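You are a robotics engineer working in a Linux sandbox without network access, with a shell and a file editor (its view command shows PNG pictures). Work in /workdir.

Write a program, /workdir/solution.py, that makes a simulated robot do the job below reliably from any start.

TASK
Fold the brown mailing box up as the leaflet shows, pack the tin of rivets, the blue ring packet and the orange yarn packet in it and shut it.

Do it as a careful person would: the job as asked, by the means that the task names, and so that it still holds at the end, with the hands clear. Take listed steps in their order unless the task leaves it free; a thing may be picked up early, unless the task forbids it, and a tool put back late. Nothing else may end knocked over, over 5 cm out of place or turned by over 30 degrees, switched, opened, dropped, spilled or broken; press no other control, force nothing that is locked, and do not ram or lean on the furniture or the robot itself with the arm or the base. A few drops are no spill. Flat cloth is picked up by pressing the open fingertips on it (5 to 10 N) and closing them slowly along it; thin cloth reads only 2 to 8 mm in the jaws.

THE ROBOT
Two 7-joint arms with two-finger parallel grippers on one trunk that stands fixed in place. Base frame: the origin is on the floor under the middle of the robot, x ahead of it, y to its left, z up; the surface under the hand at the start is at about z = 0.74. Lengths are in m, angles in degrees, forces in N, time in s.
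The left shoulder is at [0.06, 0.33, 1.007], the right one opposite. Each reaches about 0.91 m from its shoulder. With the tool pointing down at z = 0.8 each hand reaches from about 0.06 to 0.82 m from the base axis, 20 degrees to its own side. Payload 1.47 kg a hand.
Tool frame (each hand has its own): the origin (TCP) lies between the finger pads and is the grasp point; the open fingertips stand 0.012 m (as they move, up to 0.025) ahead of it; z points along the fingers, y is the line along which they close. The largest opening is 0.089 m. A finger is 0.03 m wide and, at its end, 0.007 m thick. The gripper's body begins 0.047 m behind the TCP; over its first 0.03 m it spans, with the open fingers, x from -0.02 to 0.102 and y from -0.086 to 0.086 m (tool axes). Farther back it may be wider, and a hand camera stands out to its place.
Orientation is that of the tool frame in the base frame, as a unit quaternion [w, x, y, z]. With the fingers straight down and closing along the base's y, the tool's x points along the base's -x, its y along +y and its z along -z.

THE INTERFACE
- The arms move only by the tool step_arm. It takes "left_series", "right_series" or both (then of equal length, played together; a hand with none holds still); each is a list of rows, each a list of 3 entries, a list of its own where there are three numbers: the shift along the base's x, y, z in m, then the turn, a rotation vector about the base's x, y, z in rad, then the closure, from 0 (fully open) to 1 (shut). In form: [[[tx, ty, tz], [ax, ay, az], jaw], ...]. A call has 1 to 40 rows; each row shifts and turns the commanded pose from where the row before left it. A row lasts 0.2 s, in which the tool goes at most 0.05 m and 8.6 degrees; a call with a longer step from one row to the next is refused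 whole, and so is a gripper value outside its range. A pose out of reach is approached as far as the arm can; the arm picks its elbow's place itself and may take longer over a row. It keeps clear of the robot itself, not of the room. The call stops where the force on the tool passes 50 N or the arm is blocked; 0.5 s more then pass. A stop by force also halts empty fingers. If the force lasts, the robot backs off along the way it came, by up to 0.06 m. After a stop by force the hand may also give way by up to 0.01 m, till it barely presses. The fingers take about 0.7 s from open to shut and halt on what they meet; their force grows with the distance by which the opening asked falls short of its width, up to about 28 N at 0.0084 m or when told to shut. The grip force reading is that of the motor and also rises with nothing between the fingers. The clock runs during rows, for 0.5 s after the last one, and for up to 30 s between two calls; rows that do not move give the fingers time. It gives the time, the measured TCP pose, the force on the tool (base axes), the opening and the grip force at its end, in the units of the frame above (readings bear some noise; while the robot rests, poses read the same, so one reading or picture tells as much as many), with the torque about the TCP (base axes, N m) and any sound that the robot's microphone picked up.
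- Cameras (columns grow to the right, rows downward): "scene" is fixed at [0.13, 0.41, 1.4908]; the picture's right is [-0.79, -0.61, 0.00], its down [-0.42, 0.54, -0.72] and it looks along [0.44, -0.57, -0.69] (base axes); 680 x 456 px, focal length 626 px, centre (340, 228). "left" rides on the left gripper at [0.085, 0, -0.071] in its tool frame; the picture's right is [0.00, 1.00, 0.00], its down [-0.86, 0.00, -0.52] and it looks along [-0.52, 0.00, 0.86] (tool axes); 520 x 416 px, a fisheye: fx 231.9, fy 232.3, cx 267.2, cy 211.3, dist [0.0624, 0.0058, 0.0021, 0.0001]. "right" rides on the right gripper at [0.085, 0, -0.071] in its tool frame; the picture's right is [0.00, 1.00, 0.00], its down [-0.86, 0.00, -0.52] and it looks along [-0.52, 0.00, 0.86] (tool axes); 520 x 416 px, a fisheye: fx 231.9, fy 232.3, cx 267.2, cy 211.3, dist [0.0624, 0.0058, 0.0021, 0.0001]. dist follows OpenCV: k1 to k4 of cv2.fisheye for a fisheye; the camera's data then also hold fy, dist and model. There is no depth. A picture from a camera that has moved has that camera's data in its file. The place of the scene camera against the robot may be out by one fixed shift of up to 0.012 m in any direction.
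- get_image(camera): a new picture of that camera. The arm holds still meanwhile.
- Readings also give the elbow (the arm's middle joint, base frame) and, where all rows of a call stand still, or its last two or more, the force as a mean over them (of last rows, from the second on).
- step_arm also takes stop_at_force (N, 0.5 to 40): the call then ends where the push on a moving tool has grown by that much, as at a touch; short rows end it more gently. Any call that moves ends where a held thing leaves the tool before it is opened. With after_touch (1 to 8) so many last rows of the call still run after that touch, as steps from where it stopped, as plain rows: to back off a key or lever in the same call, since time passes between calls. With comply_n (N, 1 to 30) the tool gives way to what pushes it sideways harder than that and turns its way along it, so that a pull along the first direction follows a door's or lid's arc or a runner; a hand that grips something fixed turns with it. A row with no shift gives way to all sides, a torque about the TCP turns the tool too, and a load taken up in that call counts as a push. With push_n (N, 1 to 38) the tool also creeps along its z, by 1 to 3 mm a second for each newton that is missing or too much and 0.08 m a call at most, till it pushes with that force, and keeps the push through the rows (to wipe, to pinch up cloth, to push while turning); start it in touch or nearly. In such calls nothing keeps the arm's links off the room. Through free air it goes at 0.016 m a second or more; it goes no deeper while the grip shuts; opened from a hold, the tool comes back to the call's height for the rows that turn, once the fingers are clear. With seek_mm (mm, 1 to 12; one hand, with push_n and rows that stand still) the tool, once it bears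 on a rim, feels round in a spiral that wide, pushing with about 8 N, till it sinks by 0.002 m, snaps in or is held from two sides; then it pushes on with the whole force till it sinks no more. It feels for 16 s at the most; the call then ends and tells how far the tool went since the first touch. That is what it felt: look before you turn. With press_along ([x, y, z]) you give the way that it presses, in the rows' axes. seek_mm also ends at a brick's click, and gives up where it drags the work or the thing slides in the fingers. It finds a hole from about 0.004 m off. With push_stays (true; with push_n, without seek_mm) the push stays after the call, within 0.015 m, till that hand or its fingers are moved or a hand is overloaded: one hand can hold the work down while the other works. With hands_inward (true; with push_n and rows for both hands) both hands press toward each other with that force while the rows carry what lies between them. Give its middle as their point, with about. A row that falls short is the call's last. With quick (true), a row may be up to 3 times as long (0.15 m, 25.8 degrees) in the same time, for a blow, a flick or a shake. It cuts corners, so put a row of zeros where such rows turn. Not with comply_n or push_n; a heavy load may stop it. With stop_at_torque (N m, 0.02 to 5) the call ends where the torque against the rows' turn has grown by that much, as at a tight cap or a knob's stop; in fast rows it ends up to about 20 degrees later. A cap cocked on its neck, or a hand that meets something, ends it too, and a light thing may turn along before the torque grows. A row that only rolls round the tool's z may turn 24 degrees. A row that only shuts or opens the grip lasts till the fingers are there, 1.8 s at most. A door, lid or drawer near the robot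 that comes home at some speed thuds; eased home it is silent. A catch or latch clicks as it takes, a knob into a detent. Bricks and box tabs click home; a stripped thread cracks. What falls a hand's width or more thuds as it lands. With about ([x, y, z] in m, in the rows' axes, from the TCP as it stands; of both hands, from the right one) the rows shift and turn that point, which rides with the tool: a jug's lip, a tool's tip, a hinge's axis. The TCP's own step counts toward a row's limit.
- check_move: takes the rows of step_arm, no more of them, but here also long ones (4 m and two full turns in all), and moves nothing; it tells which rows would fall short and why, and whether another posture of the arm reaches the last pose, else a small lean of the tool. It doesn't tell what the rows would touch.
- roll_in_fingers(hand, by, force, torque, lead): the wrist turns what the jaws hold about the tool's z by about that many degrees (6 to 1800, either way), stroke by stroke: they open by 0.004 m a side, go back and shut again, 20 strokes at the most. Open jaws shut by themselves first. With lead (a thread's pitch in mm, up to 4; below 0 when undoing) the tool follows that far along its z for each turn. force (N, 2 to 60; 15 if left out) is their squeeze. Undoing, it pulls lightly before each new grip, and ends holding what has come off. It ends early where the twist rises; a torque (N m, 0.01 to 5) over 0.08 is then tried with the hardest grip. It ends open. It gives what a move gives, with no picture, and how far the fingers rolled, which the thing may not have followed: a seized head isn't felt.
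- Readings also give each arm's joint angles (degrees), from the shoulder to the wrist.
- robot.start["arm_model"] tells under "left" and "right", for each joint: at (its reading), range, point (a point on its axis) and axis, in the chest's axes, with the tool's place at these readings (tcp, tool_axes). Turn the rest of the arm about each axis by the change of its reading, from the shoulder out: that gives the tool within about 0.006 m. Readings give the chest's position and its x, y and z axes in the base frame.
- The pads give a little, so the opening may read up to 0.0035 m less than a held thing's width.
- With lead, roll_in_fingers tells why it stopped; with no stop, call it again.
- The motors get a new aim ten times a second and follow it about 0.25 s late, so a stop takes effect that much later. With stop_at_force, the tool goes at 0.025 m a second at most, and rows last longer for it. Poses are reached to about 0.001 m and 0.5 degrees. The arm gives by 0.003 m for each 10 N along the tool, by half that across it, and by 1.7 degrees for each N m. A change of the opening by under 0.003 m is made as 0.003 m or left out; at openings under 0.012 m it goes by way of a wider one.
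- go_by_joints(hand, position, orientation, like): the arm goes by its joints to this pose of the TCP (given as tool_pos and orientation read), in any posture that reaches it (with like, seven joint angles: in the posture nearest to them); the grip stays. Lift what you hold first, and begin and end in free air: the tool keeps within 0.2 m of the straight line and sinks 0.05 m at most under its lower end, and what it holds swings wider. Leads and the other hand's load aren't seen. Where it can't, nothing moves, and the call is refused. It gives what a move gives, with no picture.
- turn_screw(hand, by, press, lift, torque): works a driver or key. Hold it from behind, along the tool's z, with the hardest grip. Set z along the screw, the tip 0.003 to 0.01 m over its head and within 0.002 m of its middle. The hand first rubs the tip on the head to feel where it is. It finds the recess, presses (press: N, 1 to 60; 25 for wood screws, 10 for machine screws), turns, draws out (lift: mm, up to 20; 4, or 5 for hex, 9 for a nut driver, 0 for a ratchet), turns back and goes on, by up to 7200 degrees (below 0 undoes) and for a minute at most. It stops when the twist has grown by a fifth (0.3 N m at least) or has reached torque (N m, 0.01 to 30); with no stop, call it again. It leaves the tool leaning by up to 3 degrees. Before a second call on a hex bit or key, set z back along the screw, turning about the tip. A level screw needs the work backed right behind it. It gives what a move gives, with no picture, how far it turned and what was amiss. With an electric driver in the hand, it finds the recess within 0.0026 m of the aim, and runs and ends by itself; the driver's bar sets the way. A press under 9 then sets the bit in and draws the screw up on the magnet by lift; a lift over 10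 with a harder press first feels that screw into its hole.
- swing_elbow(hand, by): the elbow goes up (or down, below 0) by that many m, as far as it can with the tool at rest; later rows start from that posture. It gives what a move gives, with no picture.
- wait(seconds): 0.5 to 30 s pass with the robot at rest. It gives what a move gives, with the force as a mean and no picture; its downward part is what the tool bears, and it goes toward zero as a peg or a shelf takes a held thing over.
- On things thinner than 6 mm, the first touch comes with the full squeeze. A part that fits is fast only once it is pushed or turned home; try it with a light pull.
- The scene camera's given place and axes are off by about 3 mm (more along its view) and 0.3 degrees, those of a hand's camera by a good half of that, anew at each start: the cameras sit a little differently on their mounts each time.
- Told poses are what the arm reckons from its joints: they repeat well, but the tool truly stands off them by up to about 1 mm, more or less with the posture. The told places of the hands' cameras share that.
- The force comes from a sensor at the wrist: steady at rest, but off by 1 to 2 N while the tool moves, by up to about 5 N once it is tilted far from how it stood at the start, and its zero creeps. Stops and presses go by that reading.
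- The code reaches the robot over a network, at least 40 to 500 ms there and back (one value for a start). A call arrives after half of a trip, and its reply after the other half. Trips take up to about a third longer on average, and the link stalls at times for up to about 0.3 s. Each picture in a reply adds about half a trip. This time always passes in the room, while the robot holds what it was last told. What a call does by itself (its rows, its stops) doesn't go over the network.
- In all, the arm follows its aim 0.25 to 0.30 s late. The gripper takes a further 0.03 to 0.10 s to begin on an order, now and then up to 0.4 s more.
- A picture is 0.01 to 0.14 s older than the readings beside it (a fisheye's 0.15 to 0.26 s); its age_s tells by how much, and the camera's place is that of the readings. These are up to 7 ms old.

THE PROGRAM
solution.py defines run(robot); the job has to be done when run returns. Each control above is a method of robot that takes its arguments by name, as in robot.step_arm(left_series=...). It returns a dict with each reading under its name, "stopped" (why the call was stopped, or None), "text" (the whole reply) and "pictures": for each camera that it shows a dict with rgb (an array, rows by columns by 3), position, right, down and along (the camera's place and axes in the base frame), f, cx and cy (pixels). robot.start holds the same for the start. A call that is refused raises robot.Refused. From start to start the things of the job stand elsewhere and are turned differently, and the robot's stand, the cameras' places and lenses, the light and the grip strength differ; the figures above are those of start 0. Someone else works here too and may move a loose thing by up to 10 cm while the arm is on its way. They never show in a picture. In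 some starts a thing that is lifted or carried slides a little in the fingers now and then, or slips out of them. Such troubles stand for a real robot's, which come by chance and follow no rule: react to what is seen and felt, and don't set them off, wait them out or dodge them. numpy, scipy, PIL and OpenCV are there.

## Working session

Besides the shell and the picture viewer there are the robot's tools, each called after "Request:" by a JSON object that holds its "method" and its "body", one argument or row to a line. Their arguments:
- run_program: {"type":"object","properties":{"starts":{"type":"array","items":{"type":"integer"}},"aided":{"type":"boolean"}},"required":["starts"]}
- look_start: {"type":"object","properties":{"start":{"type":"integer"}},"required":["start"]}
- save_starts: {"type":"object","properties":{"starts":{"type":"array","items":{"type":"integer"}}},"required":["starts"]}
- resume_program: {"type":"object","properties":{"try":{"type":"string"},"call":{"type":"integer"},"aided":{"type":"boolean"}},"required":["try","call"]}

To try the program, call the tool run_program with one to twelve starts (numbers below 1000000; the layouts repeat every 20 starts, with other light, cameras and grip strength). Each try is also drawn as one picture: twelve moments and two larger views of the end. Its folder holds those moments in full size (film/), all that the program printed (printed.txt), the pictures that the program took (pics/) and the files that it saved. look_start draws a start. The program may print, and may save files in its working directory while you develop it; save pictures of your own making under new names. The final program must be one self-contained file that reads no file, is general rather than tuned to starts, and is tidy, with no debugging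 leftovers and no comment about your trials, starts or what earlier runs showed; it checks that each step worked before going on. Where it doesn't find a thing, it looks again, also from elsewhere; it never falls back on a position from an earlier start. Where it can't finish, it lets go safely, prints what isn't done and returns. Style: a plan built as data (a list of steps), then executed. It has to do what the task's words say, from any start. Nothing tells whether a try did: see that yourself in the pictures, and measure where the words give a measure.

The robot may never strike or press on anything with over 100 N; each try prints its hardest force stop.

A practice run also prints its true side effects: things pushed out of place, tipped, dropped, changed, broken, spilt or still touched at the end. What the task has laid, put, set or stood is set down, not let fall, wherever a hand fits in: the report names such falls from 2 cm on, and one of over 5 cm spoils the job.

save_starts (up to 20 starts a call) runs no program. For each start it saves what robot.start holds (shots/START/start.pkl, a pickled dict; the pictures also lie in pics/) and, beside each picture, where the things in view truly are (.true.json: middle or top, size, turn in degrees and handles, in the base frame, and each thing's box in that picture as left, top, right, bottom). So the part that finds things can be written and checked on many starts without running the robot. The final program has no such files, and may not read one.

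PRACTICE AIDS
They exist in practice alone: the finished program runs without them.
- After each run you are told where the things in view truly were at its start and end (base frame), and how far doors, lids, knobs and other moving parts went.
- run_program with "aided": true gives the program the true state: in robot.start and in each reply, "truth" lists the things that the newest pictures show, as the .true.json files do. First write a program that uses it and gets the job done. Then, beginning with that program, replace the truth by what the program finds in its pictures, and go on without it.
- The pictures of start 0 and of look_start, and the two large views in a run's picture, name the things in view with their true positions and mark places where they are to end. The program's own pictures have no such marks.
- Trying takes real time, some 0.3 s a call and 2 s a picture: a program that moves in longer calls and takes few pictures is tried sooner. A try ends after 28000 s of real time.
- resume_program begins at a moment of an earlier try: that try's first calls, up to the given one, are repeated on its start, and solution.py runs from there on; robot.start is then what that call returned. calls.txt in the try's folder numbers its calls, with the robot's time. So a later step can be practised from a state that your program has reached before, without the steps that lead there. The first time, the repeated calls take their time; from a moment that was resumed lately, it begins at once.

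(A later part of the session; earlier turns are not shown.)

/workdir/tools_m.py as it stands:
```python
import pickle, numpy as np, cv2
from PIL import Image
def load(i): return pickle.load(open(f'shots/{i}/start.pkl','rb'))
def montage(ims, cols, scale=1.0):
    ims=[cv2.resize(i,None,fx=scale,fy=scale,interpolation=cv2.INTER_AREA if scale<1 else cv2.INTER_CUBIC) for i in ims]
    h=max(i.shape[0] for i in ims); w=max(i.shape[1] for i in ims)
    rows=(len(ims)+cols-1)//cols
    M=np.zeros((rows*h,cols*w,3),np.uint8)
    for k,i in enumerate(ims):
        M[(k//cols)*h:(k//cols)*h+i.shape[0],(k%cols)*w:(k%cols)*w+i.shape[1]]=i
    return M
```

```bash
cd /workdir; ls runs/002_start9 runs/002_start9/*/; head -c 2500 runs/002_start9/printed.txt; cat runs/002_start9/calls.txt | cut -c1-200 | head; cat > geo.py <<'E'
import numpy as np, cv2
def project(cam, P):
    P=np.asarray(P,float); d=P-np.asarray(cam['position'])
    x=d@np.asarray(cam['right']); y=d@np.asarray(cam['down']); z=d@np.asarray(cam['along'])
    if cam.get('model')=='fisheye':
        r=np.hypot(x,y); th=np.arctan2(r,z); k=cam['dist']; t2=th*th
        s=th*(1+t2*(k[0]+t2*(k[1]+t2*(k[2]+t2*k[3]))))/np.maximum(r,1e-9)
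        return np.stack([cam['cx']+cam['f']*x*s,cam['cy']+cam['fy']*y*s],-1)
    z=np.where(z>1e-3,z,1e-3)
    return np.stack([cam['cx']+cam['f']*x/z,cam['cy']+cam['f']*y/z],-1)
def warp(cam,o,ex,ey,xr,yr,res):
    xs=np.arange(xr[0],xr[1],res); ys=np.arange(yr[0],yr[1],res)
    P=np.asarray(o)+xs[None,:,None]*np.asarray(ex)+ys[:,None,None]*np.asarray(ey)
    uv=project(cam,P).astype(np.float32)
    return cv2.remap(cam['rgb'],uv[...,0],uv[...,1],cv2.INTER_CUBIC)
E
python3 -c "
from tools_m import *; from geo import *
p=pickle.load(open('runs/002_start9/pics.pkl','rb'))
a=np.radians(-94); ex=np.array([np.cos(a),np.sin(a),0]); n=np.array([-np.sin(a),np.cos(a),0])
t=np.radians(32); up=n*np.sin(t)+np.array([0,0,1])*np.cos(t)
o=np.array([0.69,-0.088,0.873])
ims=[warp(p[0],o,ex,-up,(-0.22,0.03),(-0.16,0.08),0.0003),warp(p[4],o,ex,-up,(-0.03,0.22),(-0.16,0.08),0.0003)]
Image.fromarray(montage(ims,2)).save('v/a.png')
Image.fromarray(montage([q['rgb'] for q in p[6:11]+p[12:13]],3,1.2)).save('v/b.png')
"
```

```text
runs/002_start9:
calls.txt
film
film.png
pics
pics.pkl
printed.txt
solution.py

runs/002_start9/film/:
00_0s.png
01_6s.png
02_6s.png
03_13s.png
04_13s.png
05_19s.png
06_19s.png
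07_22s.png
08_22s.png
09_23s.png
10_23s.png
11_24s.png

runs/002_start9/pics/:
000_left.json
000_left.png
000_right.json
000_right.png
000_scene.json
000_scene.png
003_right.json
003_right.png
005_right.json
005_right.png
008_right.json
008_right.png
010_right.json
010_right.png
012_right.json
012_right.png
014_right.json
014_right.png
017_right.json
017_right.png
019_right.json
019_right.png
021_right.json
021_right.png
024_right.json
024_right.png
026_right.json
026_right.png
027_scene.json
027_scene.png
029_right.json
029_right.png
030_scene.json
030_scene.png
['Refused', 'start']
took 1.2238922119140625 None None
time: 1.1
left_tool_pos: [0.4004, 0.3498, 1.0496]
left_orientation: [-0.001, 0.0, 1.0, -0.001]
left_wrist_force: [0.0, -0.2, 0.1]
left_wrist_torque: [0.03, -0.01, 0.01]
left_finger_gap: 0.0888
left_finger_force: 0.0
left_joint angles: [-59.8, -39.2, 41.2, 127.5, 24.7, 84.7, 151.8]
left_elbow: [0.012, 0.179, 1.2592]
right_tool_pos: [0.4629, -0.0062, 1.0535]
right_orientation: [0.0, 0.0, 1.0, 0.0]
right_wrist_force: [0.0, 0.1, 0.2]
right_wrist_torque: [-0.01, -0.01, 0.0]
right_finger_gap: 0.0888
right_finger_force: 0.0
right_joint angles: [26.4, 7.5, 13.4, 93.9, -1.8, 78.7, -139.9]
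right_elbow: [0.134, -0.2801, 1.291]
left joints allow a turn about the tool's z of: [360.0, -70.0]
chest position: [-0.0001, 0.0, 1.0069]
chest axes: [[1.0, 0.0, 0.0], [0.0, 1.0, 0.0], [0.0, 0.0, 1.0]]
dict_keys(['stopped', 'text', 'time', 'left_tool_pos', 'left_orientation', 'left_wrist_force', 'left_wrist_torque', 'left_finger_gap', 'left_finger_force', 'left_joint angles', 'left_elbow', 'right_tool_pos', 'right_orientation', 'right_wrist_force', 'right_wrist_torque', 'right_finger_gap', 'right_finger_force', 'right_joint angles', 'right_elbow', "left joints allow a turn about the tool's z of", 'chest position', 'chest axes', 'truth', 'pictures'])
[{'name': 'brown mailing box', 'centre': [0.402, -0.054, 0.741], 'size': [0.153, 0.153, 0.003], 'yaw': 178.0, 'tilt': 0, 'foot_top_z': [0.74, 0.743]}, {'name': 'tin of rivets', 'centre': [0.366, 0.262, 0.754], 'size': [0.047, 0.047, 0.017], 'yaw': -78.0, 'tilt': 0, 'foot_top_z': [0.746, 0.763]}, {'name': 'brown mailing box inside', 'top': [0.402, -0.056, 0.743], 'size': [0.126, 0.116], 'yaw': 178.0}, {'name': 'blue ring packet', 'centre': [0.444, 0.278, 0.754], 'size': [0.052, 0.04, 0.017], 'yaw': -78.0, 'tilt': 0, 'foot_top_z': [0.746, 0.763]}, {'name': 'orange yarn packet', 'centre': [0.521, 0.294, 0.754], 'size': [0.048, 0.042, 0.017], 'yaw': -78.0, 'tilt': 0, 'foot_top_z': [0.746, 0.763]}, {'name': 'small picking board', 'centre': [0.444, 0.278, 0.743], 'size': [0.09, 0.24, 0.006], 'yaw': -78.0, 'tilt': 0, 'foot_top_z': [0.74, 0.746]}, {'name': 'brown mailing box left side', 'centre': [0.501, -0.058, 0.741], 'moves': 'turns', 'axis': [-0.04, -1.0, 0.0], 'pivot': [0.478, -0.057, 0.741], 'now': 0.0, 'shut_open': [90.0, 0.0]}, {'name': 'brown mailing box left front ear', 'centre': [0.504, 0.044, 0.741], 'handles': [[0.496,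 0.066, 0.741]], 'moves': 'turns', 'axis': [1.0, -0.04, 0.1 1.1 s step_arm
2 2.9 s step_arm
3 3.0 s get_image
4 4.5 s step_arm
5 4.7 s get_image
6 6.2 s step_arm
7 6.3 s get_image
8 7.7 s step_arm
9 7.8 s get_image
10 9.3 s step_arm
```

View /workdir/v/a.png

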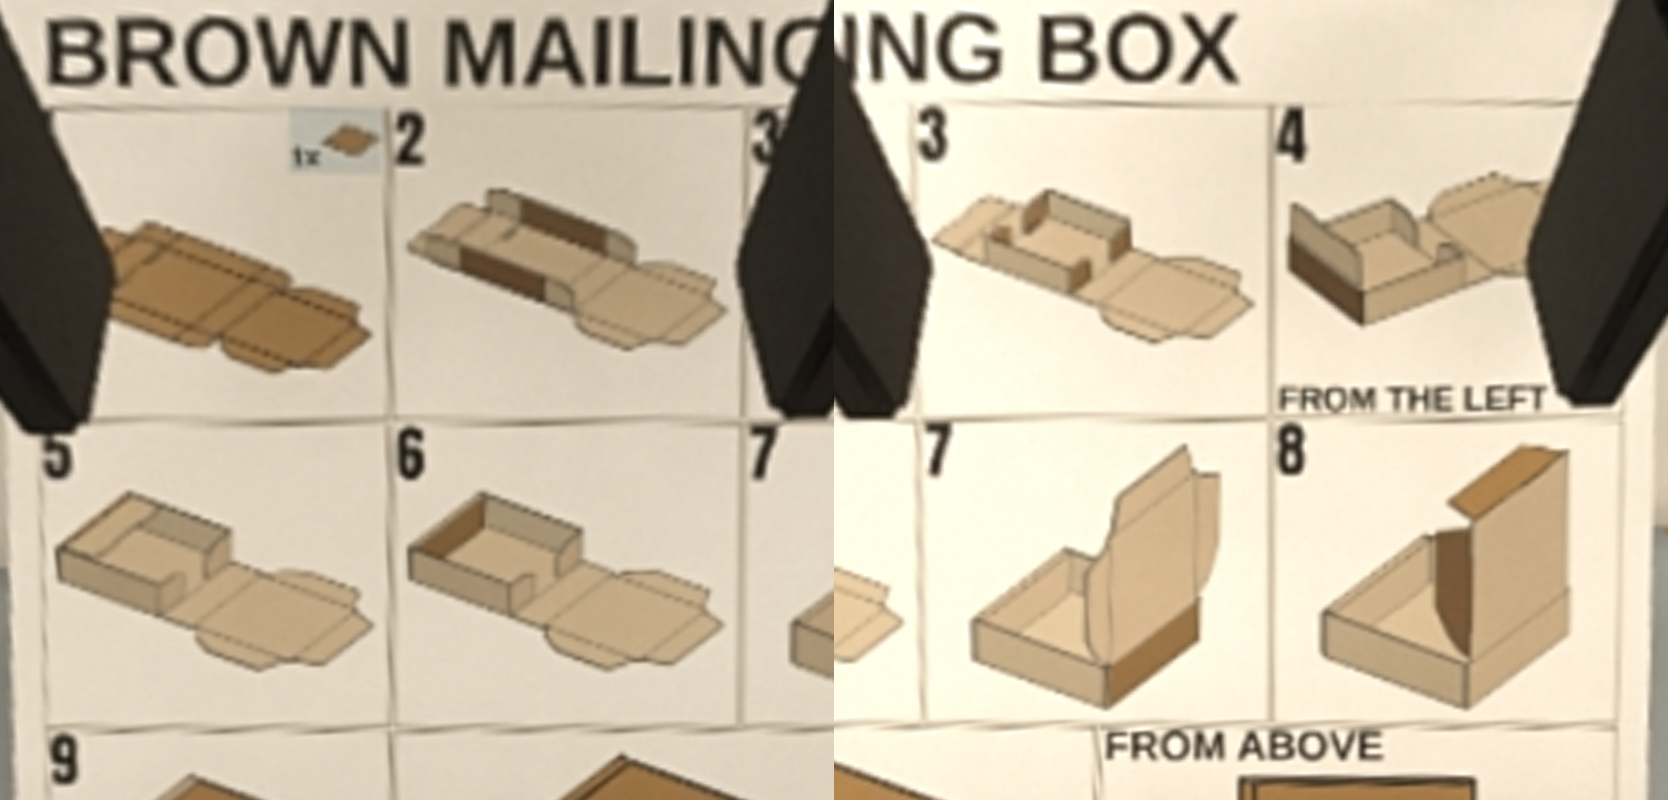

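View /workdir/v/b.png

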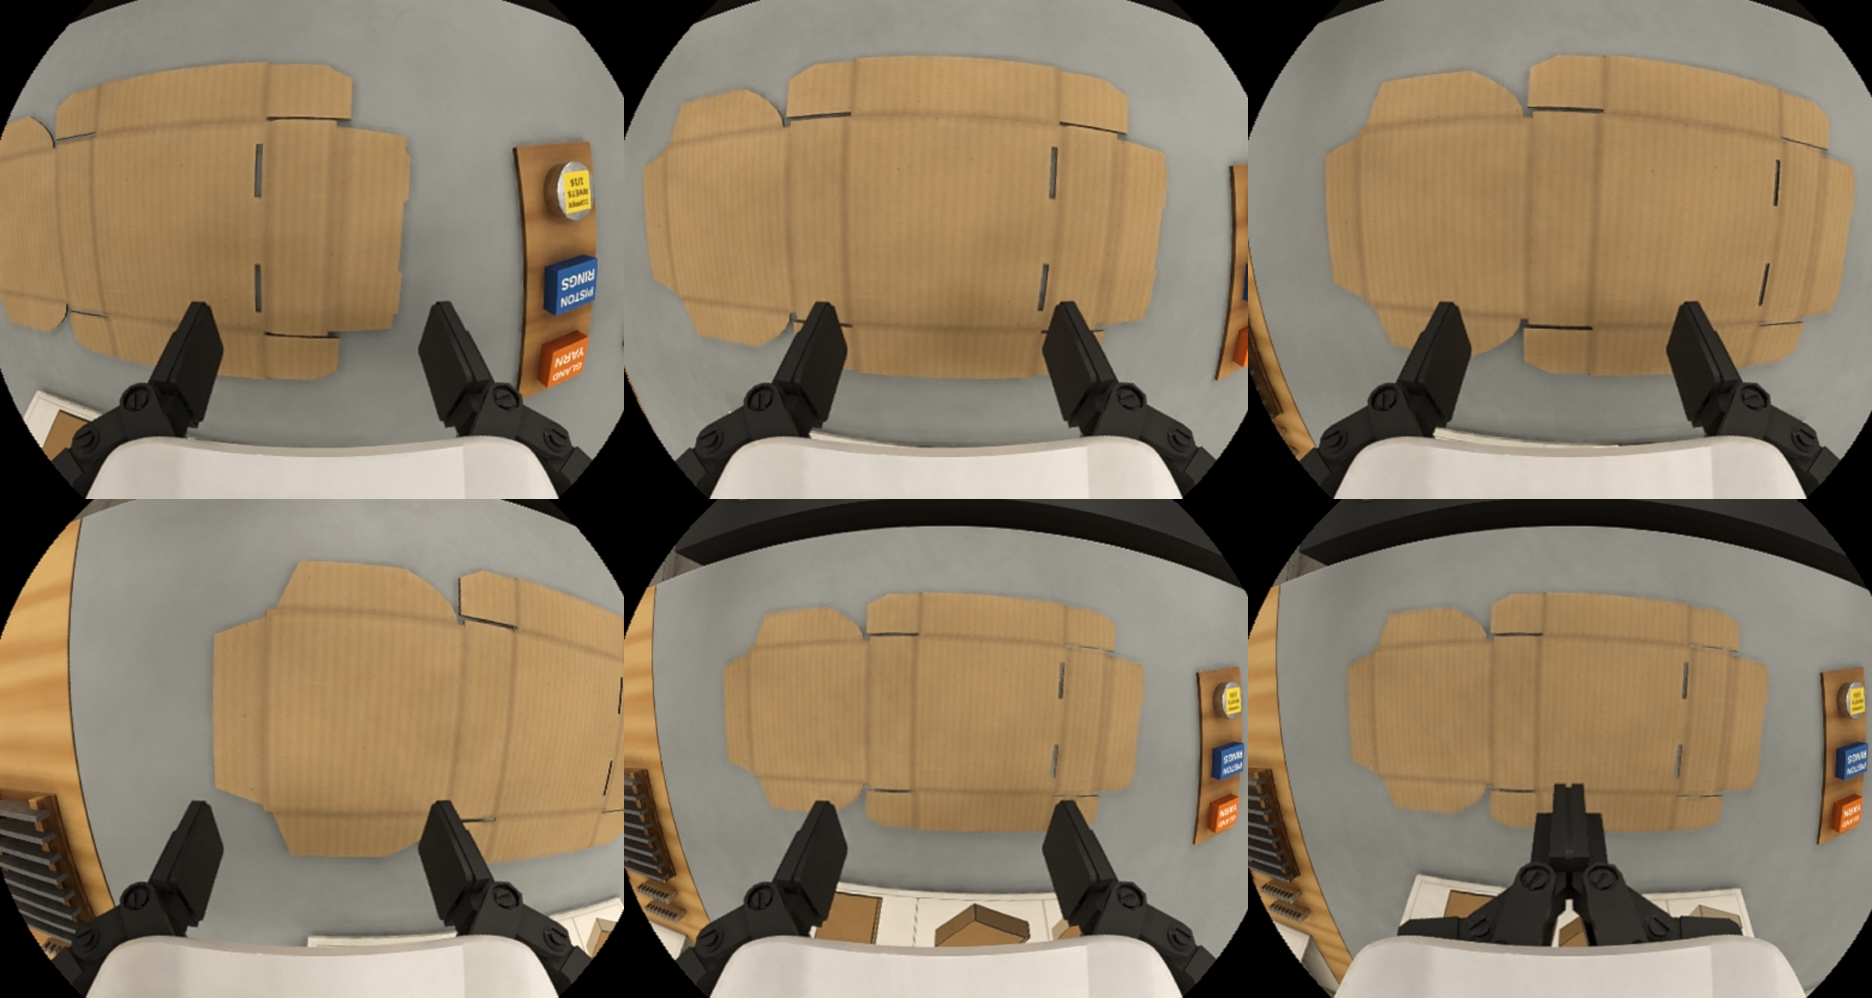

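```bash
cd /workdir; python3 -c "
from tools_m import *; from geo import *
p=pickle.load(open('runs/002_start9/pics.pkl','rb'))
a=np.radians(177.75); ex=np.array([np.cos(a),np.sin(a),0]); ey=np.array([-np.sin(a),np.cos(a),0])
o=np.array([0.4018,-0.0542,0.7428])
res=0.00028
def g(im,xr,yr):
    im=im.copy()
    for v in np.arange(-400,400,10):
        u=int(round((v/1000-xr[0])/res)); w=int(round((v/1000-yr[0])/res))
        for v2 in np.arange(-400,400,10):
            w=int(round((v2/1000-yr[0])/res))
            if 0<=u<im.shape[1] and 0<=w<im.shape[0]: cv2.circle(im,(u,w),2 if v%50==0 and v2%50==0 else 0,(255,0,0),-1); im[w:w+2,u:u+2]=(255,0,0)
        if v%50==0:
            cv2.putText(im,str(v),(u-10,12),0,0.45,(0,0,255),1); cv2.putText(im,str(v),(0,int((v/1000-yr[0])/res)+4),0,0.45,(0,0,255),1)
    return im
A=g(warp(p[6],o,ey,ex,(-0.19,-0.04),(-0.135,0.135),res),(-0.19,0),(-0.135,0))
B=g(warp(p[9],o,ey,ex,(0.05,0.32),(-0.135,0.135),res),(0.05,0),(-0.135,0))
Image.fromarray(np.hstack([A,B])).save('v/a.png')
"
```

```text
(no output)
```

View /workdir/v/a.png

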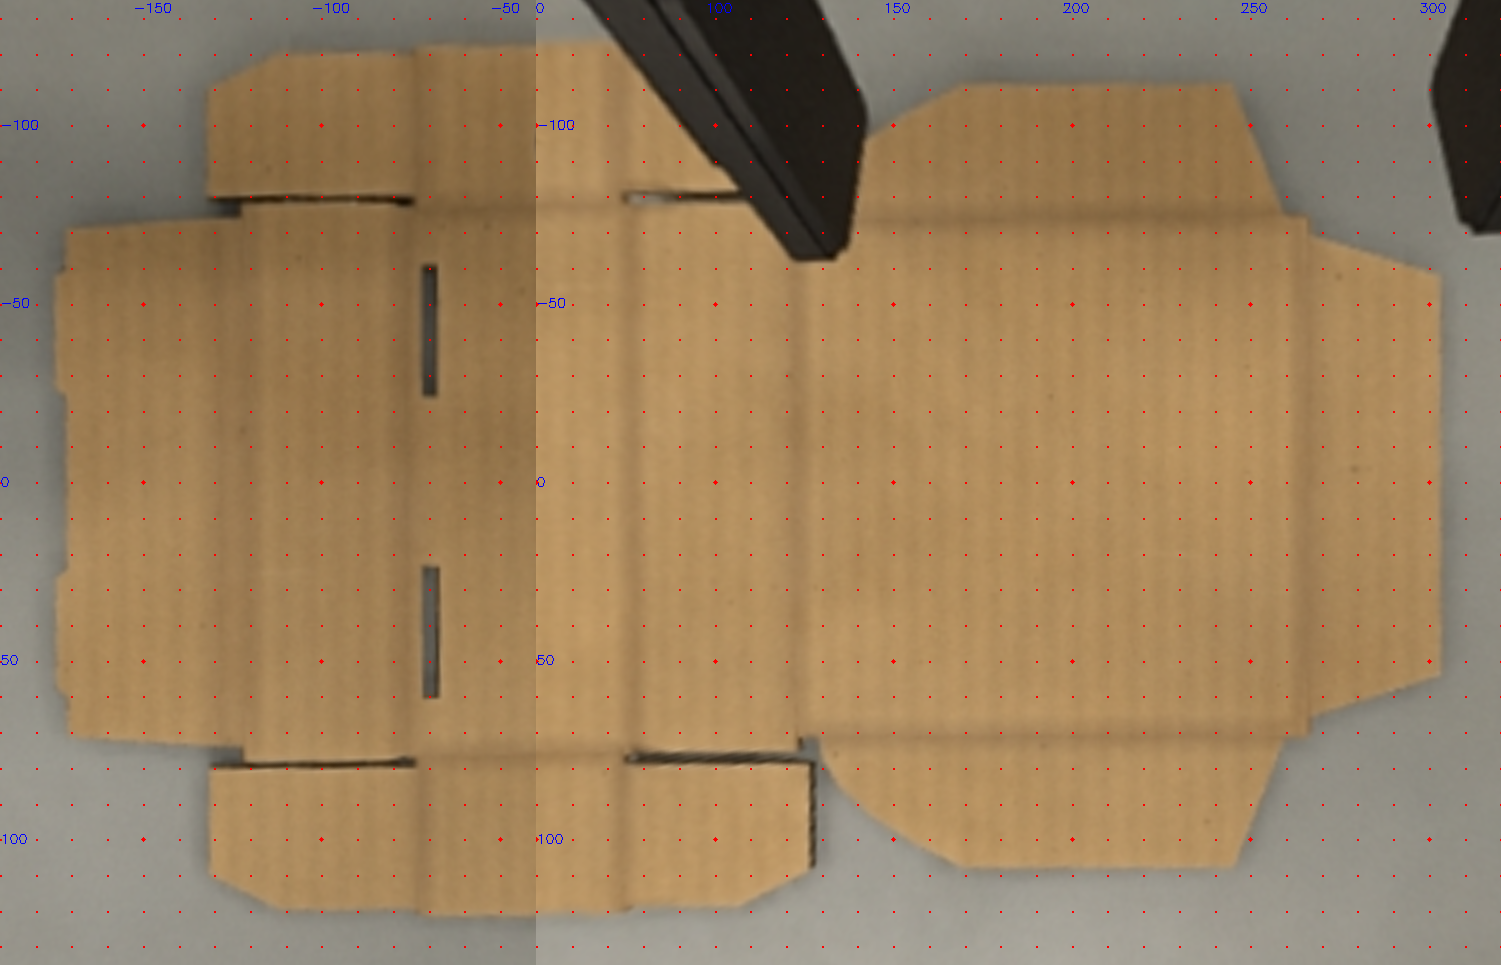

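```bash
cd /workdir
cat > lib.py <<'E'
import numpy as np, time, pickle
from scipy.spatial.transform import Rotation as Rot
HANDS=('left','right')
def q2R(q): return Rot.from_quat([q[1],q[2],q[3],q[0]]).as_matrix()
def R2q(R):
    q=Rot.from_matrix(R).as_quat(); return [float(q[3]),float(q[0]),float(q[1]),float(q[2])]
def rot(ax,deg):
    ax={'x':(1,0,0),'y':(0,1,0),'z':(0,0,1)}.get(ax,ax) if isinstance(ax,str) else ax
    ax=np.array(ax,float); return Rot.from_rotvec(ax/np.linalg.norm(ax)*np.radians(deg)).as_matrix()
def V(*a): return np.array(a,float)
DOWN=np.diag([-1.,1,-1])
def ori(cam,lean=0,toward=0):
    """fingers down, camera side at azimuth cam; the body leans by lean toward azimuth toward"""
    R=rot('z',cam-180)@DOWN
    t=np.radians(toward)
    return rot((-np.sin(t),np.cos(t),0),lean)@R
class Bot:
    def __init__(s,robot):
        s.robot=robot; s.r=robot.start; s.P={}; s.R={}; s.J={}; s.pics=[]
        s.truth=robot.start.get('truth')
        for h in HANDS:
            s.sync(h); g=s.r[h+'_finger_gap']; s.J[h]=0. if g>0.085 else (1. if g<0.004 else 1-g/0.0888)
        s.O=V(0,0,0); s.B=np.eye(3)
    def sync(s,h):
        s.P[h]=V(*s.r[h+'_tool_pos']); s.R[h]=q2R(s.r[h+'_orientation'])
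    def thing(s,n):
        for t in s.truth:
            if t['name']==n or t['name']=='brown mailing box '+n: return t
    def frame(s):
        b=s.thing('brown mailing box'); s.O=V(b['centre'][0],b['centre'][1],0.74); s.B=rot('z',b['yaw'])
    def W(s,p): return s.O+s.B@V(*p)/1000
    def L(s,p): return s.B.T@(V(*p)-s.O)*1000
    def rows(s,ways,step=0.045,ang=8):
        """ways: hand -> list of (pos,R,jaw), equal length"""
        out={h:[] for h in ways}; n=len(next(iter(ways.values())))
        cur={h:(s.P[h],s.R[h],s.J[h]) for h in ways}
        for i in range(n):
            k=1; D={}
            for h in ways:
                p,R,j=ways[h][i]; d=p-cur[h][0]; rv=Rot.from_matrix(R@cur[h][1].T).as_rotvec(); D[h]=(d,rv)
                k=max(k,int(np.ceil(np.linalg.norm(d)/step)),int(np.ceil(np.degrees(np.linalg.norm(rv))/ang)))
            for h in ways:
                j=ways[h][i][2]; j=cur[h][2] if j is None else j
                out[h]+=[[[float(x) for x in D[h][0]/k],[float(x) for x in D[h][1]/k],float(j)]]*k
                cur[h]=(ways[h][i][0],ways[h][i][1],j)
        return out,cur
    def play(s,ways,step=0.045,ang=8,still=0,**kw):
        out,cur=s.rows(ways,step,ang)
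        for h in out: out[h]+=[[[0,0,0],[0,0,0],float(cur[h][2])]]*still
        n=len(next(iter(out.values())))
        for a in range(0,n,40):
            s.r=s.robot.step_arm(**{h+'_series':out[h][a:a+40] for h in out},**kw)
            if s.r['stopped']: break
        s.truth=s.r.get('truth') or s.truth
        for h in ways:
            s.P[h],s.R[h],s.J[h]=cur[h]
            if s.r['stopped'] or 'push_n' in kw or 'comply_n' in kw: s.sync(h)
        if s.r['stopped'] and 'stop_at_force' not in kw: print('STOPPED',s.r['stopped'])
        return s.r
    def tipw(s,p,R,jaw,off):
        Rw=s.B@R
        return (s.W(p)-Rw@V(*off)/1000,Rw,jaw)
    def go(s,h,pts,R=None,jaw=None,off=(0,0,23.5),**kw):
        """pts in box mm: places of the tool point off"""
        if np.isscalar(pts[0]): pts=[pts]
        R=s.B.T@s.R[h] if R is None else R
        return s.play({h:[s.tipw(p,R,jaw,off) for p in pts]},**kw)
    def tip(s,h,off=(0,0,23.5)):
        return s.L(V(*s.r[h+'_tool_pos'])+q2R(s.r[h+'_orientation'])@V(*off)/1000)
    def F(s,h): return s.B.T@V(*s.r[h+'_wrist_force'])
    def pic(s,c):
        r=s.robot.get_image(camera=c); s.pics.append(r['pictures'][c]); s.truth=r.get('truth') or s.truth
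        pickle.dump(s.pics,open('pics.pkl','wb'))
        return r['pictures'][c]
    def state(s,tag='',hands=HANDS):
        o=[]
        for t in s.truth or []:
            if t['name']=='brown mailing box': o.insert(0,'box %s %s t%s'%(np.round(s.L(t['centre']),0),t['yaw'],t['tilt']))
            elif 'now' in t and 'mailing' in t['name'] and abs(t['now'])>=1: o.append('%s=%g'%(''.join(w[0] for w in t['name'][18:].split()) if t['name'][18:]!='lid' else 'lid',t['now']))
        print('%-10s'%tag,'t%.0f'%s.r['time'],' '.join('%s%s F%s'%(h[0],np.round(s.tip(h),1),np.round(s.F(h),1)) for h in hands),' '.join(o[:1]+sorted(o[1:])),[l for l in s.r['text'].split('\n') if 'sound' in l or 'hear' in l] or '')
np.set_printoptions(suppress=True,linewidth=200)
E
cat > mk.sh <<'E'
#!/bin/sh
cat /workdir/lib.py "$@" > /workdir/solution.py
E
chmod +x mk.sh
cat > e1.py <<'E'
def run(robot):
    b=Bot(robot); b.frame()
    b.play({'left':[(V(0.4,0.3,1.0),DOWN,0)]})
    # tip offset against the opening, on the base of the blank (top at 3mm)
    for jaw in (0,0.25,0.5,0.75,1):
        b.go('right',(160,0,36),ori(0),jaw,off=(0,0,0),still=4)
        r=b.go('right',(160,0,5),ori(0),jaw,off=(0,0,0),stop_at_force=3,step=0.002)
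        print(jaw,r['right_finger_gap'],b.tip('right',(0,0,0)),b.F('right'),r['stopped'])
    print(r['text'])
    b.go('right',(160,0,30),ori(0),1)
    b.go('right',(0,0,30),ori(0),1);b.go('right',(0,0,8),ori(0),1)
    r=b.go('right',(0,0,-2),stop_at_force=3,step=0.001); b.state('base')
    b.go('right',(0,0,30),ori(0),1)
    b.go('right',(135,30,30),ori(0),1)
    # holding hand
    Rh=ori(-90,25,-110)
    b.go('left',[(-30,-40,120),(-30,-40,12)],Rh,1); b.state('above')
    r=b.go('left',(-30,-40,-5),stop_at_force=12,step=0.002); b.state('hold'); print(r['stopped'])
    b.pic('scene')
    b.go('right',(135,30,5))
    r=b.go('right',(135,30,-3),stop_at_force=2,step=0.001); b.state('table')
    z=b.tip('right')[2]+0.8
    b.go('right',(145,30,z)); b.state('up')
    r=b.go('right',(128,30,z),stop_at_force=4,step=0.001); b.state('edge')
    x0=b.tip('right')[0]-0.7
    for th in (5,10,20,30,45,60,75,90):
        t=np.radians(th)
        b.go('right',(x0-45*(1-np.cos(t)),30,z+min(45*np.sin(t),34)),step=0.003); b.state('arc%d'%th)
        if th in (20,60): b.pic('right')
    b.pic('scene')
    b.go('right',(x0,30,34),step=0.01,still=3); b.state('back')
    for x in (80,70,60,50):
        b.go('right',(x,30,30),step=0.01,still=2); b.state('over')
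        b.go('right',(x0,30,30),step=0.01,still=3); b.state('back')
    b.r=robot.wait(seconds=10); b.truth=b.r['truth']; b.state('waited')
    b.pic('scene')
E
./mk.sh e1.py
```

```text
(no output)
```

Request:
{"method": "run_program", "body": {
  "starts": [14],
  "aided": true
}}

```text
start 14: the program ran to its end; ended at 87 s after 46 calls; force stops 0; side effects: none; picture: runs/003_start14/film.png
truly, at the start (base frame, m): brown mailing box middle [0.496, -0.154, 0.741], turned -180.0 degrees; tin of rivets middle [0.502, 0.196, 0.754], turned -89.0 degrees; brown mailing box inside top [0.496, -0.156, 0.743], turned -180.0 degrees; blue ring packet middle [0.582, 0.197, 0.754], turned -89.0 degrees; orange yarn packet middle [0.66, 0.198, 0.754], turned -89.0 degrees; brown mailing box right side middle [0.397, -0.155, 0.741], turned to -0.0 degrees (shut 90.0, open 0.0); brown mailing box right back ear middle [0.398, -0.253, 0.741], turned to 0.0 degrees (shut 90.0, open 0.0); brown mailing box back wall middle [0.497, -0.253, 0.741], turned to -0.0 degrees (shut 90.0, open 0.0); brown mailing box right front ear middle [0.396, -0.053, 0.741], turned to -0.0 degrees (shut 90.0, open 0.0); brown mailing box front wall middle [0.496, -0.055, 0.741], turned to -0.0 degrees (shut 90.0, open 0.0); brown mailing box wall top middle [0.495, -0.029, 0.741], turned to -0.0 degrees (shut 90.0, open 0.0); brown mailing box left side middle [0.595, -0.153, 0.741], turned to -0.0 degrees (shut 90.0, open 0.0); brown mailing box right lid wing middle [0.408, -0.351, 0.741], turned to 0.0 degrees (shut 90.0, open 0.0); brown mailing box inner wall middle [0.495, -0.003, 0.741], turned to 0.0 degrees (shut 90.0, open 0.0); brown mailing box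 left back ear middle [0.596, -0.252, 0.741], turned to 0.0 degrees (shut 90.0, open 0.0); brown mailing box lid middle [0.497, -0.347, 0.741], turned to 0.0 degrees (shut 90.0, open 0.0)
truly, at the end (base frame, m): brown mailing box middle [0.497, -0.154, 0.742], turned -180.0 degrees; tin of rivets middle [0.502, 0.196, 0.754], turned -89.0 degrees; brown mailing box inside top [0.497, -0.156, 0.743], turned -180.0 degrees; blue ring packet middle [0.582, 0.197, 0.754], turned -89.0 degrees; orange yarn packet middle [0.66, 0.198, 0.754], turned -89.0 degrees; brown mailing box right side middle [0.397, -0.154, 0.742], turned to -0.1 degrees (shut 90.0, open 0.0); brown mailing box right back ear middle [0.398, -0.253, 0.742], turned to 0.1 degrees (shut 90.0, open 0.0); brown mailing box right front ear middle [0.397, -0.053, 0.742], turned to 0.0 degrees (shut 90.0, open 0.0); brown mailing box wall top middle [0.496, -0.029, 0.742], turned to -0.0 degrees (shut 90.0, open 0.0); brown mailing box inner wall middle [0.496, -0.003, 0.742], turned to -0.0 degrees (shut 90.0, open 0.0); brown mailing box front wall middle [0.496, -0.055, 0.742], turned to 0.0 degrees (shut 90.0, open 0.0); brown mailing box back wall middle [0.497, -0.253, 0.742], turned to 0.0 degrees (shut 90.0, open 0.0); brown mailing box left front ear middle [0.595, -0.052, 0.742], turned to -0.0 degrees (shut 90.0, open 0.0); brown mailing box right lid wing middle [0.409, -0.351, 0.742], turned to -0.0 degrees (shut 90.0, open 0.0); brown mailing box left side middle [0.596, -0.153, 0.742], turned to 0.0 degrees (shut 90.0, open 0.0); brown mailing box lid middle [0.498, -0.347, 0.742], turned to -0.0 degrees (shut 90.0, open 0.0)
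truly, parts that move: brown mailing box right side turns from 90 (shut) to 0 (open) degrees: -0 at the start, -0.1 to -0 on the way, -0.1 at the end; brown mailing box right back ear turns from 90 (shut) to 0 (open) degrees: 0 at the start, 0 to 0.1 on the way, 0.1 at the end; brown mailing box back wall turns from 90 (shut) to 0 (open) degrees: -0 at the start, -0 to -0 on the way, 0 at the end; brown mailing box right front ear turns from 90 (shut) to 0 (open) degrees: -0 at the start, -0 to -0 on the way, 0 at the end; brown mailing box front wall turns from 90 (shut) to 0 (open) degrees: -0 at the start, -0 to -0 on the way, 0 at the end; brown mailing box wall top turns from 90 (shut) to 0 (open) degrees: -0 at the start, -0 to -0 on the way, -0 at the end; brown mailing box left side turns from 90 (shut) to 0 (open) degrees: -0 at the start, -0 to -0 on the way, 0 at the end; brown mailing box right lid wing turns from 90 (shut) to 0 (open) degrees: 0 at the start, 0 to 0 on the way, -0 at the end
-1.  0.  2.] -180.0 t0 
up         t39 l[  -6.6 -118.1  126.7] F[ 0.5  0.1 -0.2] r[145.7  29.6   4.4] F[-0.1 -0.3 -0.3] box [-1.  0.  2.] -180.0 t0 
edge       t44 l[  -6.6 -117.9  126.7] F[ 0.5  0.3 -0.3] r[129.5  29.5   4.8] F[-0.3  0.2  0. ] box [-1.  0.  2.] -180.0 t0 
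arc5       t45 l[  -6.5 -118.   126.8] F[ 0.6  0.3 -0.1] r[130.3  30.6   8.2] F[-0.3 -0.2 -0.1] box [-1.  0.  2.] -180.0 t0 
arc10      t46 l[  -6.6 -117.9  126.7] F[ 0.5  0.3 -0.3] r[129.1  29.4  12.1] F[-0.4 -0.5 -0.2] box [-1.  0.  2.] -180.0 t0 
arc20      t47 l[  -6.6 -117.8  126.8] F[ 0.5  0.4 -0.3] r[126.6  29.6  19.7] F[-0.3  0.1 -0.2] box [-1.  0.  2.] -180.0 t0 
arc30      t48 l[  -6.6 -117.9  126.7] F[ 0.5  0.3 -0.3] r[123.7  29.7  27.1] F[-0.1  0.2 -0.1] box [-1.  0.  2.] -180.0 t0 
arc45      t50 l[  -6.6 -117.8  126.7] F[ 0.6  0.3 -0.1] r[116.2  29.6  36.3] F[-0.1 -0.2 -0.1] box [-1.  0.  2.] -180.0 t0 
arc60      t51 l[  -6.6 -117.9  126.8] F[ 0.6  0.3 -0.3] r[107.5  29.7  38.2] F[-0.4 -0.1 -0.1] box [-1.  0.  2.] -180.0 t0 
arc75      t53 l[  -6.6 -117.9  126.8] F[ 0.5  0.5 -0.3] r[96.8 30.1 38.2] F[-0.3  0.  -0.3] box [-1.  0.  2.] -180.0 t0 
arc90      t54 l[  -6.6 -117.9  126.8] F[ 0.3  0.4 -0.4] r[85.  29.4 38.1] F[-0.3  0.  -0.4] box [-1.  0.  2.] -180.0 t0 
back       t57 l[  -6.6 -117.9  126.8] F[0.4 0.2 0. ] r[129.7  30.   34. ] F[-0.7 -0.3  0. ] box [-1.  0.  2.] -180.0 t0 
over       t59 l[  -6.6 -117.9  126.8] F[ 0.5  0.1 -0.3] r[80.9 29.7 29.7] F[-0.5  0.  -0.3] box [-1.  0.  2.] -180.0 t0 
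back       t61 l[  -6.6 -117.9  126.8] F[ 0.6  0.1 -0.3] r[129.8  29.8  29.8] F[-0.6  0.4 -0.2] box [-1.  0.  2.] -180.0 t0 
over       t63 l[  -6.6 -117.9  126.8] F[ 0.6  0.1 -0.3] r[70.8 30.1 29.9] F[-0.2  0.  -0.2] box [-1.  0.  2.] -180.0 t0 
back       t66 l[  -6.6 -117.8  126.8] F[ 0.5  0.3 -0.2] r[129.8  29.9  29.7] F[-0.6  0.3  0. ] box [-1.  0.  2.] -180.0 t0 
over       t68 l[  -6.6 -117.9  126.7] F[0.5 0.3 0. ] r[61.3 30.  30. ] F[-0.4  0.1  0.1] box [-1.  0.  2.] -180.0 t0 
back       t71 l[  -6.6 -117.9  126.8] F[ 0.   0.5 -0.1] r[129.4  30.   29.6] F[-0.7  0.3 -0.2] box [-1.  0.  2.] -180.0 t0 
over       t73 l[  -6.6 -117.9  126.8] F[ 0.1  0.4 -0.2] r[51.7 29.4 29.2] F[-0.7 -0.3  0. ] box [-1.  0.  2.] -180.0 t0 
back       t76 l[  -6.6 -117.8  126.8] F[-0.2  0.1 -0.4] r[129.6  30.1  29.4] F[-0.5  0.1  0.1] box [-1.  0.  2.] -180.0 t0 
waited     t87 l[  -6.6 -117.8  126.7] F[-0.3  0.3 -0.3] r[129.5  30.1  29.4] F[-0.4  0.1  0. ] box [-1.  0.  2.] -180.0 t0
```

```bash
cd /workdir; head -32 runs/003_start14/printed.txt | cut -c1-250
```

```text
0 0.0888 [160.3   0.6  12.5] [-0.6  0.1  0.5] stopped in row 14 (right hand): the force on the tool changed by as much as was asked; the commanded pose now lies on the row's line, as far along as the tool got
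0.25 0.058 [158.9  -2.3  21.3] [ 0.9 -1.7  2.6] stopped in row 11 (right hand): the force on the tool changed by as much as was asked; the commanded pose now lies on the row's line, as far along as the tool got
0.5 0.0444 [159.9   2.   23.6] [-0.7 -0.2  1.1] stopped in row 8 (right hand): the force on the tool changed by as much as was asked; the commanded pose now lies on the row's line, as far along as the tool got
0.75 0.0223 [160.6  -0.   25.2] [-0.3  0.3  0.6] stopped in row 8 (right hand): the force on the tool changed by as much as was asked; the commanded pose now lies on the row's line, as far along as the tool got
1 0.0 [160.3   0.2  24.5] [ 6.1  3.9 12.7] stopped in row 8 (right hand): the force on the tool changed by as much as was asked; the commanded pose now lies on the row's line, as far along as the tool got
time: 23.1
left_tool_pos: [0.3999, 0.2995, 0.9998]
left_orientation: [0.0, 0.0, 1.0, 0.001]
left_wrist_force: [-0.1, 0.0, -0.3]
left_wrist_torque: [0.01, -0.03, 0.0]
left_finger_gap: 0.0888
left_finger_force: 0.1
left_joint angles: [62.8, -40.5, -45.5, 135.0, -28.4, 77.6, -148.2]
left_elbow: [0.0189, 0.4919, 1.2539]
right_tool_pos: [0.3357, -0.1542, 0.7645]
right_orientation: [-0.002, 0.001, 1.0, -0.005]
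right_wrist_force: [-6.1, -3.9, 12.7]
right_wrist_torque: [-0.09, 0.04, -0.06]
right_finger_gap: 0.0
right_finger_force: 22.9
right_joint angles: [124.4, -2.3, -93.1, 157.8, -6.8, 22.7, -142.2]
right_elbow: [0.1111, -0.3121, 1.2999]
right joints allow a turn about the tool's z of: [360.0, -70.0]
chest position: [-0.0003, 0.0001, 1.0072]
chest axes: [[1.0, 0.0, 0.0002], [0.0, 1.0, -0.0001], [-0.0002, 0.0001, 1.0]]
stopped in row 8 (right hand): the force on the tool changed by as much as was asked; the commanded pose now lies on the row's line, as far along as the tool got
base       t28 l[  95.9 -453.4  236.3] F[ 0.3  0.1 -0.2] r[-0.8 -0.1  3.9] F[-0.1 -0.1  0. ] box [0. 0. 1.] -180.0 t0 
above      t34 l[  -6.8 -117.7  141.6] F[ 0.6  0.6 -0.1] r[135.3  30.3  29.7] F[-0.6  0.4 -0.8] box [0. 0. 1.] -180.0 t0 
hold       t36 l[  -6.7 -117.8  126.8] F[ 0.4  0.1 -0.5] r[135.5  30.2  29.8] F[-0.6  0.1 -0.4] box [0. 0. 1.] -180.0 t0 
None
table      t38 l[  -6.6 -117.9  126.7] F[ 0.6  0.2 -0.2] r[135.1  30.2   3.8] F[0.  0.1 0.7] box [-1.  0.  2.] -180.0 t0 
up         t39 l[  -6.6 -118.1  126.7] F[ 0.5  0.1 -0.2] r[145.7  29.6   4.4] F[-0.1 -0.3 -0.3] box [-1.  0.  2.] -180.0 t0 
```

View /workdir/runs/003_start14/film.png

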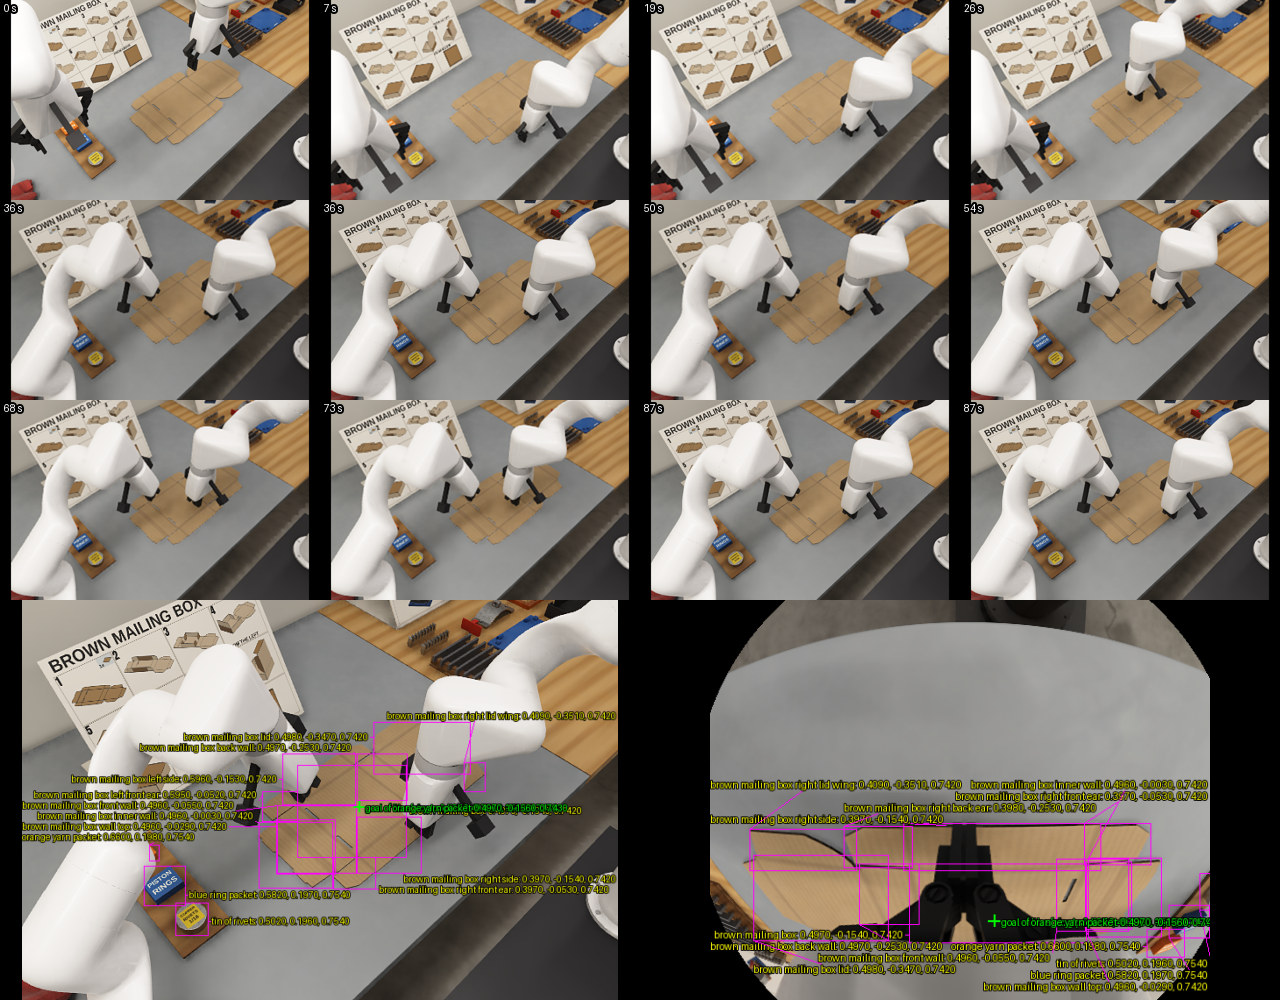

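```bash
cd /workdir; python3 - <<'E'
s=open('lib.py').read()
s=s.replace("""        if s.r['stopped'] and 'stop_at_force' not in kw: print('STOPPED',s.r['stopped'])
""","""        if s.r['stopped'] and 'stop_at_force' not in kw: print('STOPPED',s.r['stopped'])
        x=extra(s.r)
        if x: print('   NOTE',x)
""")
s=s.replace("class Bot:","""def extra(r):
    return [l[:300] for l in r['text'].split('\\n') if not l.startswith(('time','left_','right_','chest','left joints allow','right joints allow')) and 'changed by as much' not in l]
class Bot:""")
s=s.replace(""",[l for l in s.r['text'].split('\\n') if 'sound' in l or 'hear' in l] or '')""",")")
open('lib.py','w').write(s)
E
cat > e1.py <<'E'
def run(robot):
    b=Bot(robot); b.frame()
    b.play({'left':[(V(0.4,0.3,1.0),DOWN,0)]})
    b.go('right',(145,30,30),ori(0),1)
    Rh=ori(-90,25,-110)
    out,_=b.rows({'left':[b.tipw(p,Rh,1,(0,0,23.5)) for p in [(-30,-40,120),(-30,-40,12)]]})
    print(robot.check_move(left_series=out['left'])['text'])
    b.go('left',[(-30,-40,120),(-30,-40,12)],Rh,1); b.state('above'); print(b.r['text'])
    b.go('left',(-30,-240,120),ori(0),1); b.state('x'); print(b.r['text'])
    b.go('right',(0,0,50),ori(0),1)
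    for cam,lean,tw in ((0,0,0),(0,15,-90),(0,30,-90),(0,45,-90),(-90,0,0),(-90,15,-90),(-90,30,-90)):
        b.go('left',(0,-240,50),ori(cam,lean,tw),1)
        b.go('left',(0,-20,50),step=0.02); b.state('near %s %s'%(cam,lean)); b.sync('left')
E
./mk.sh e1.py
```

```text
(no output)
```

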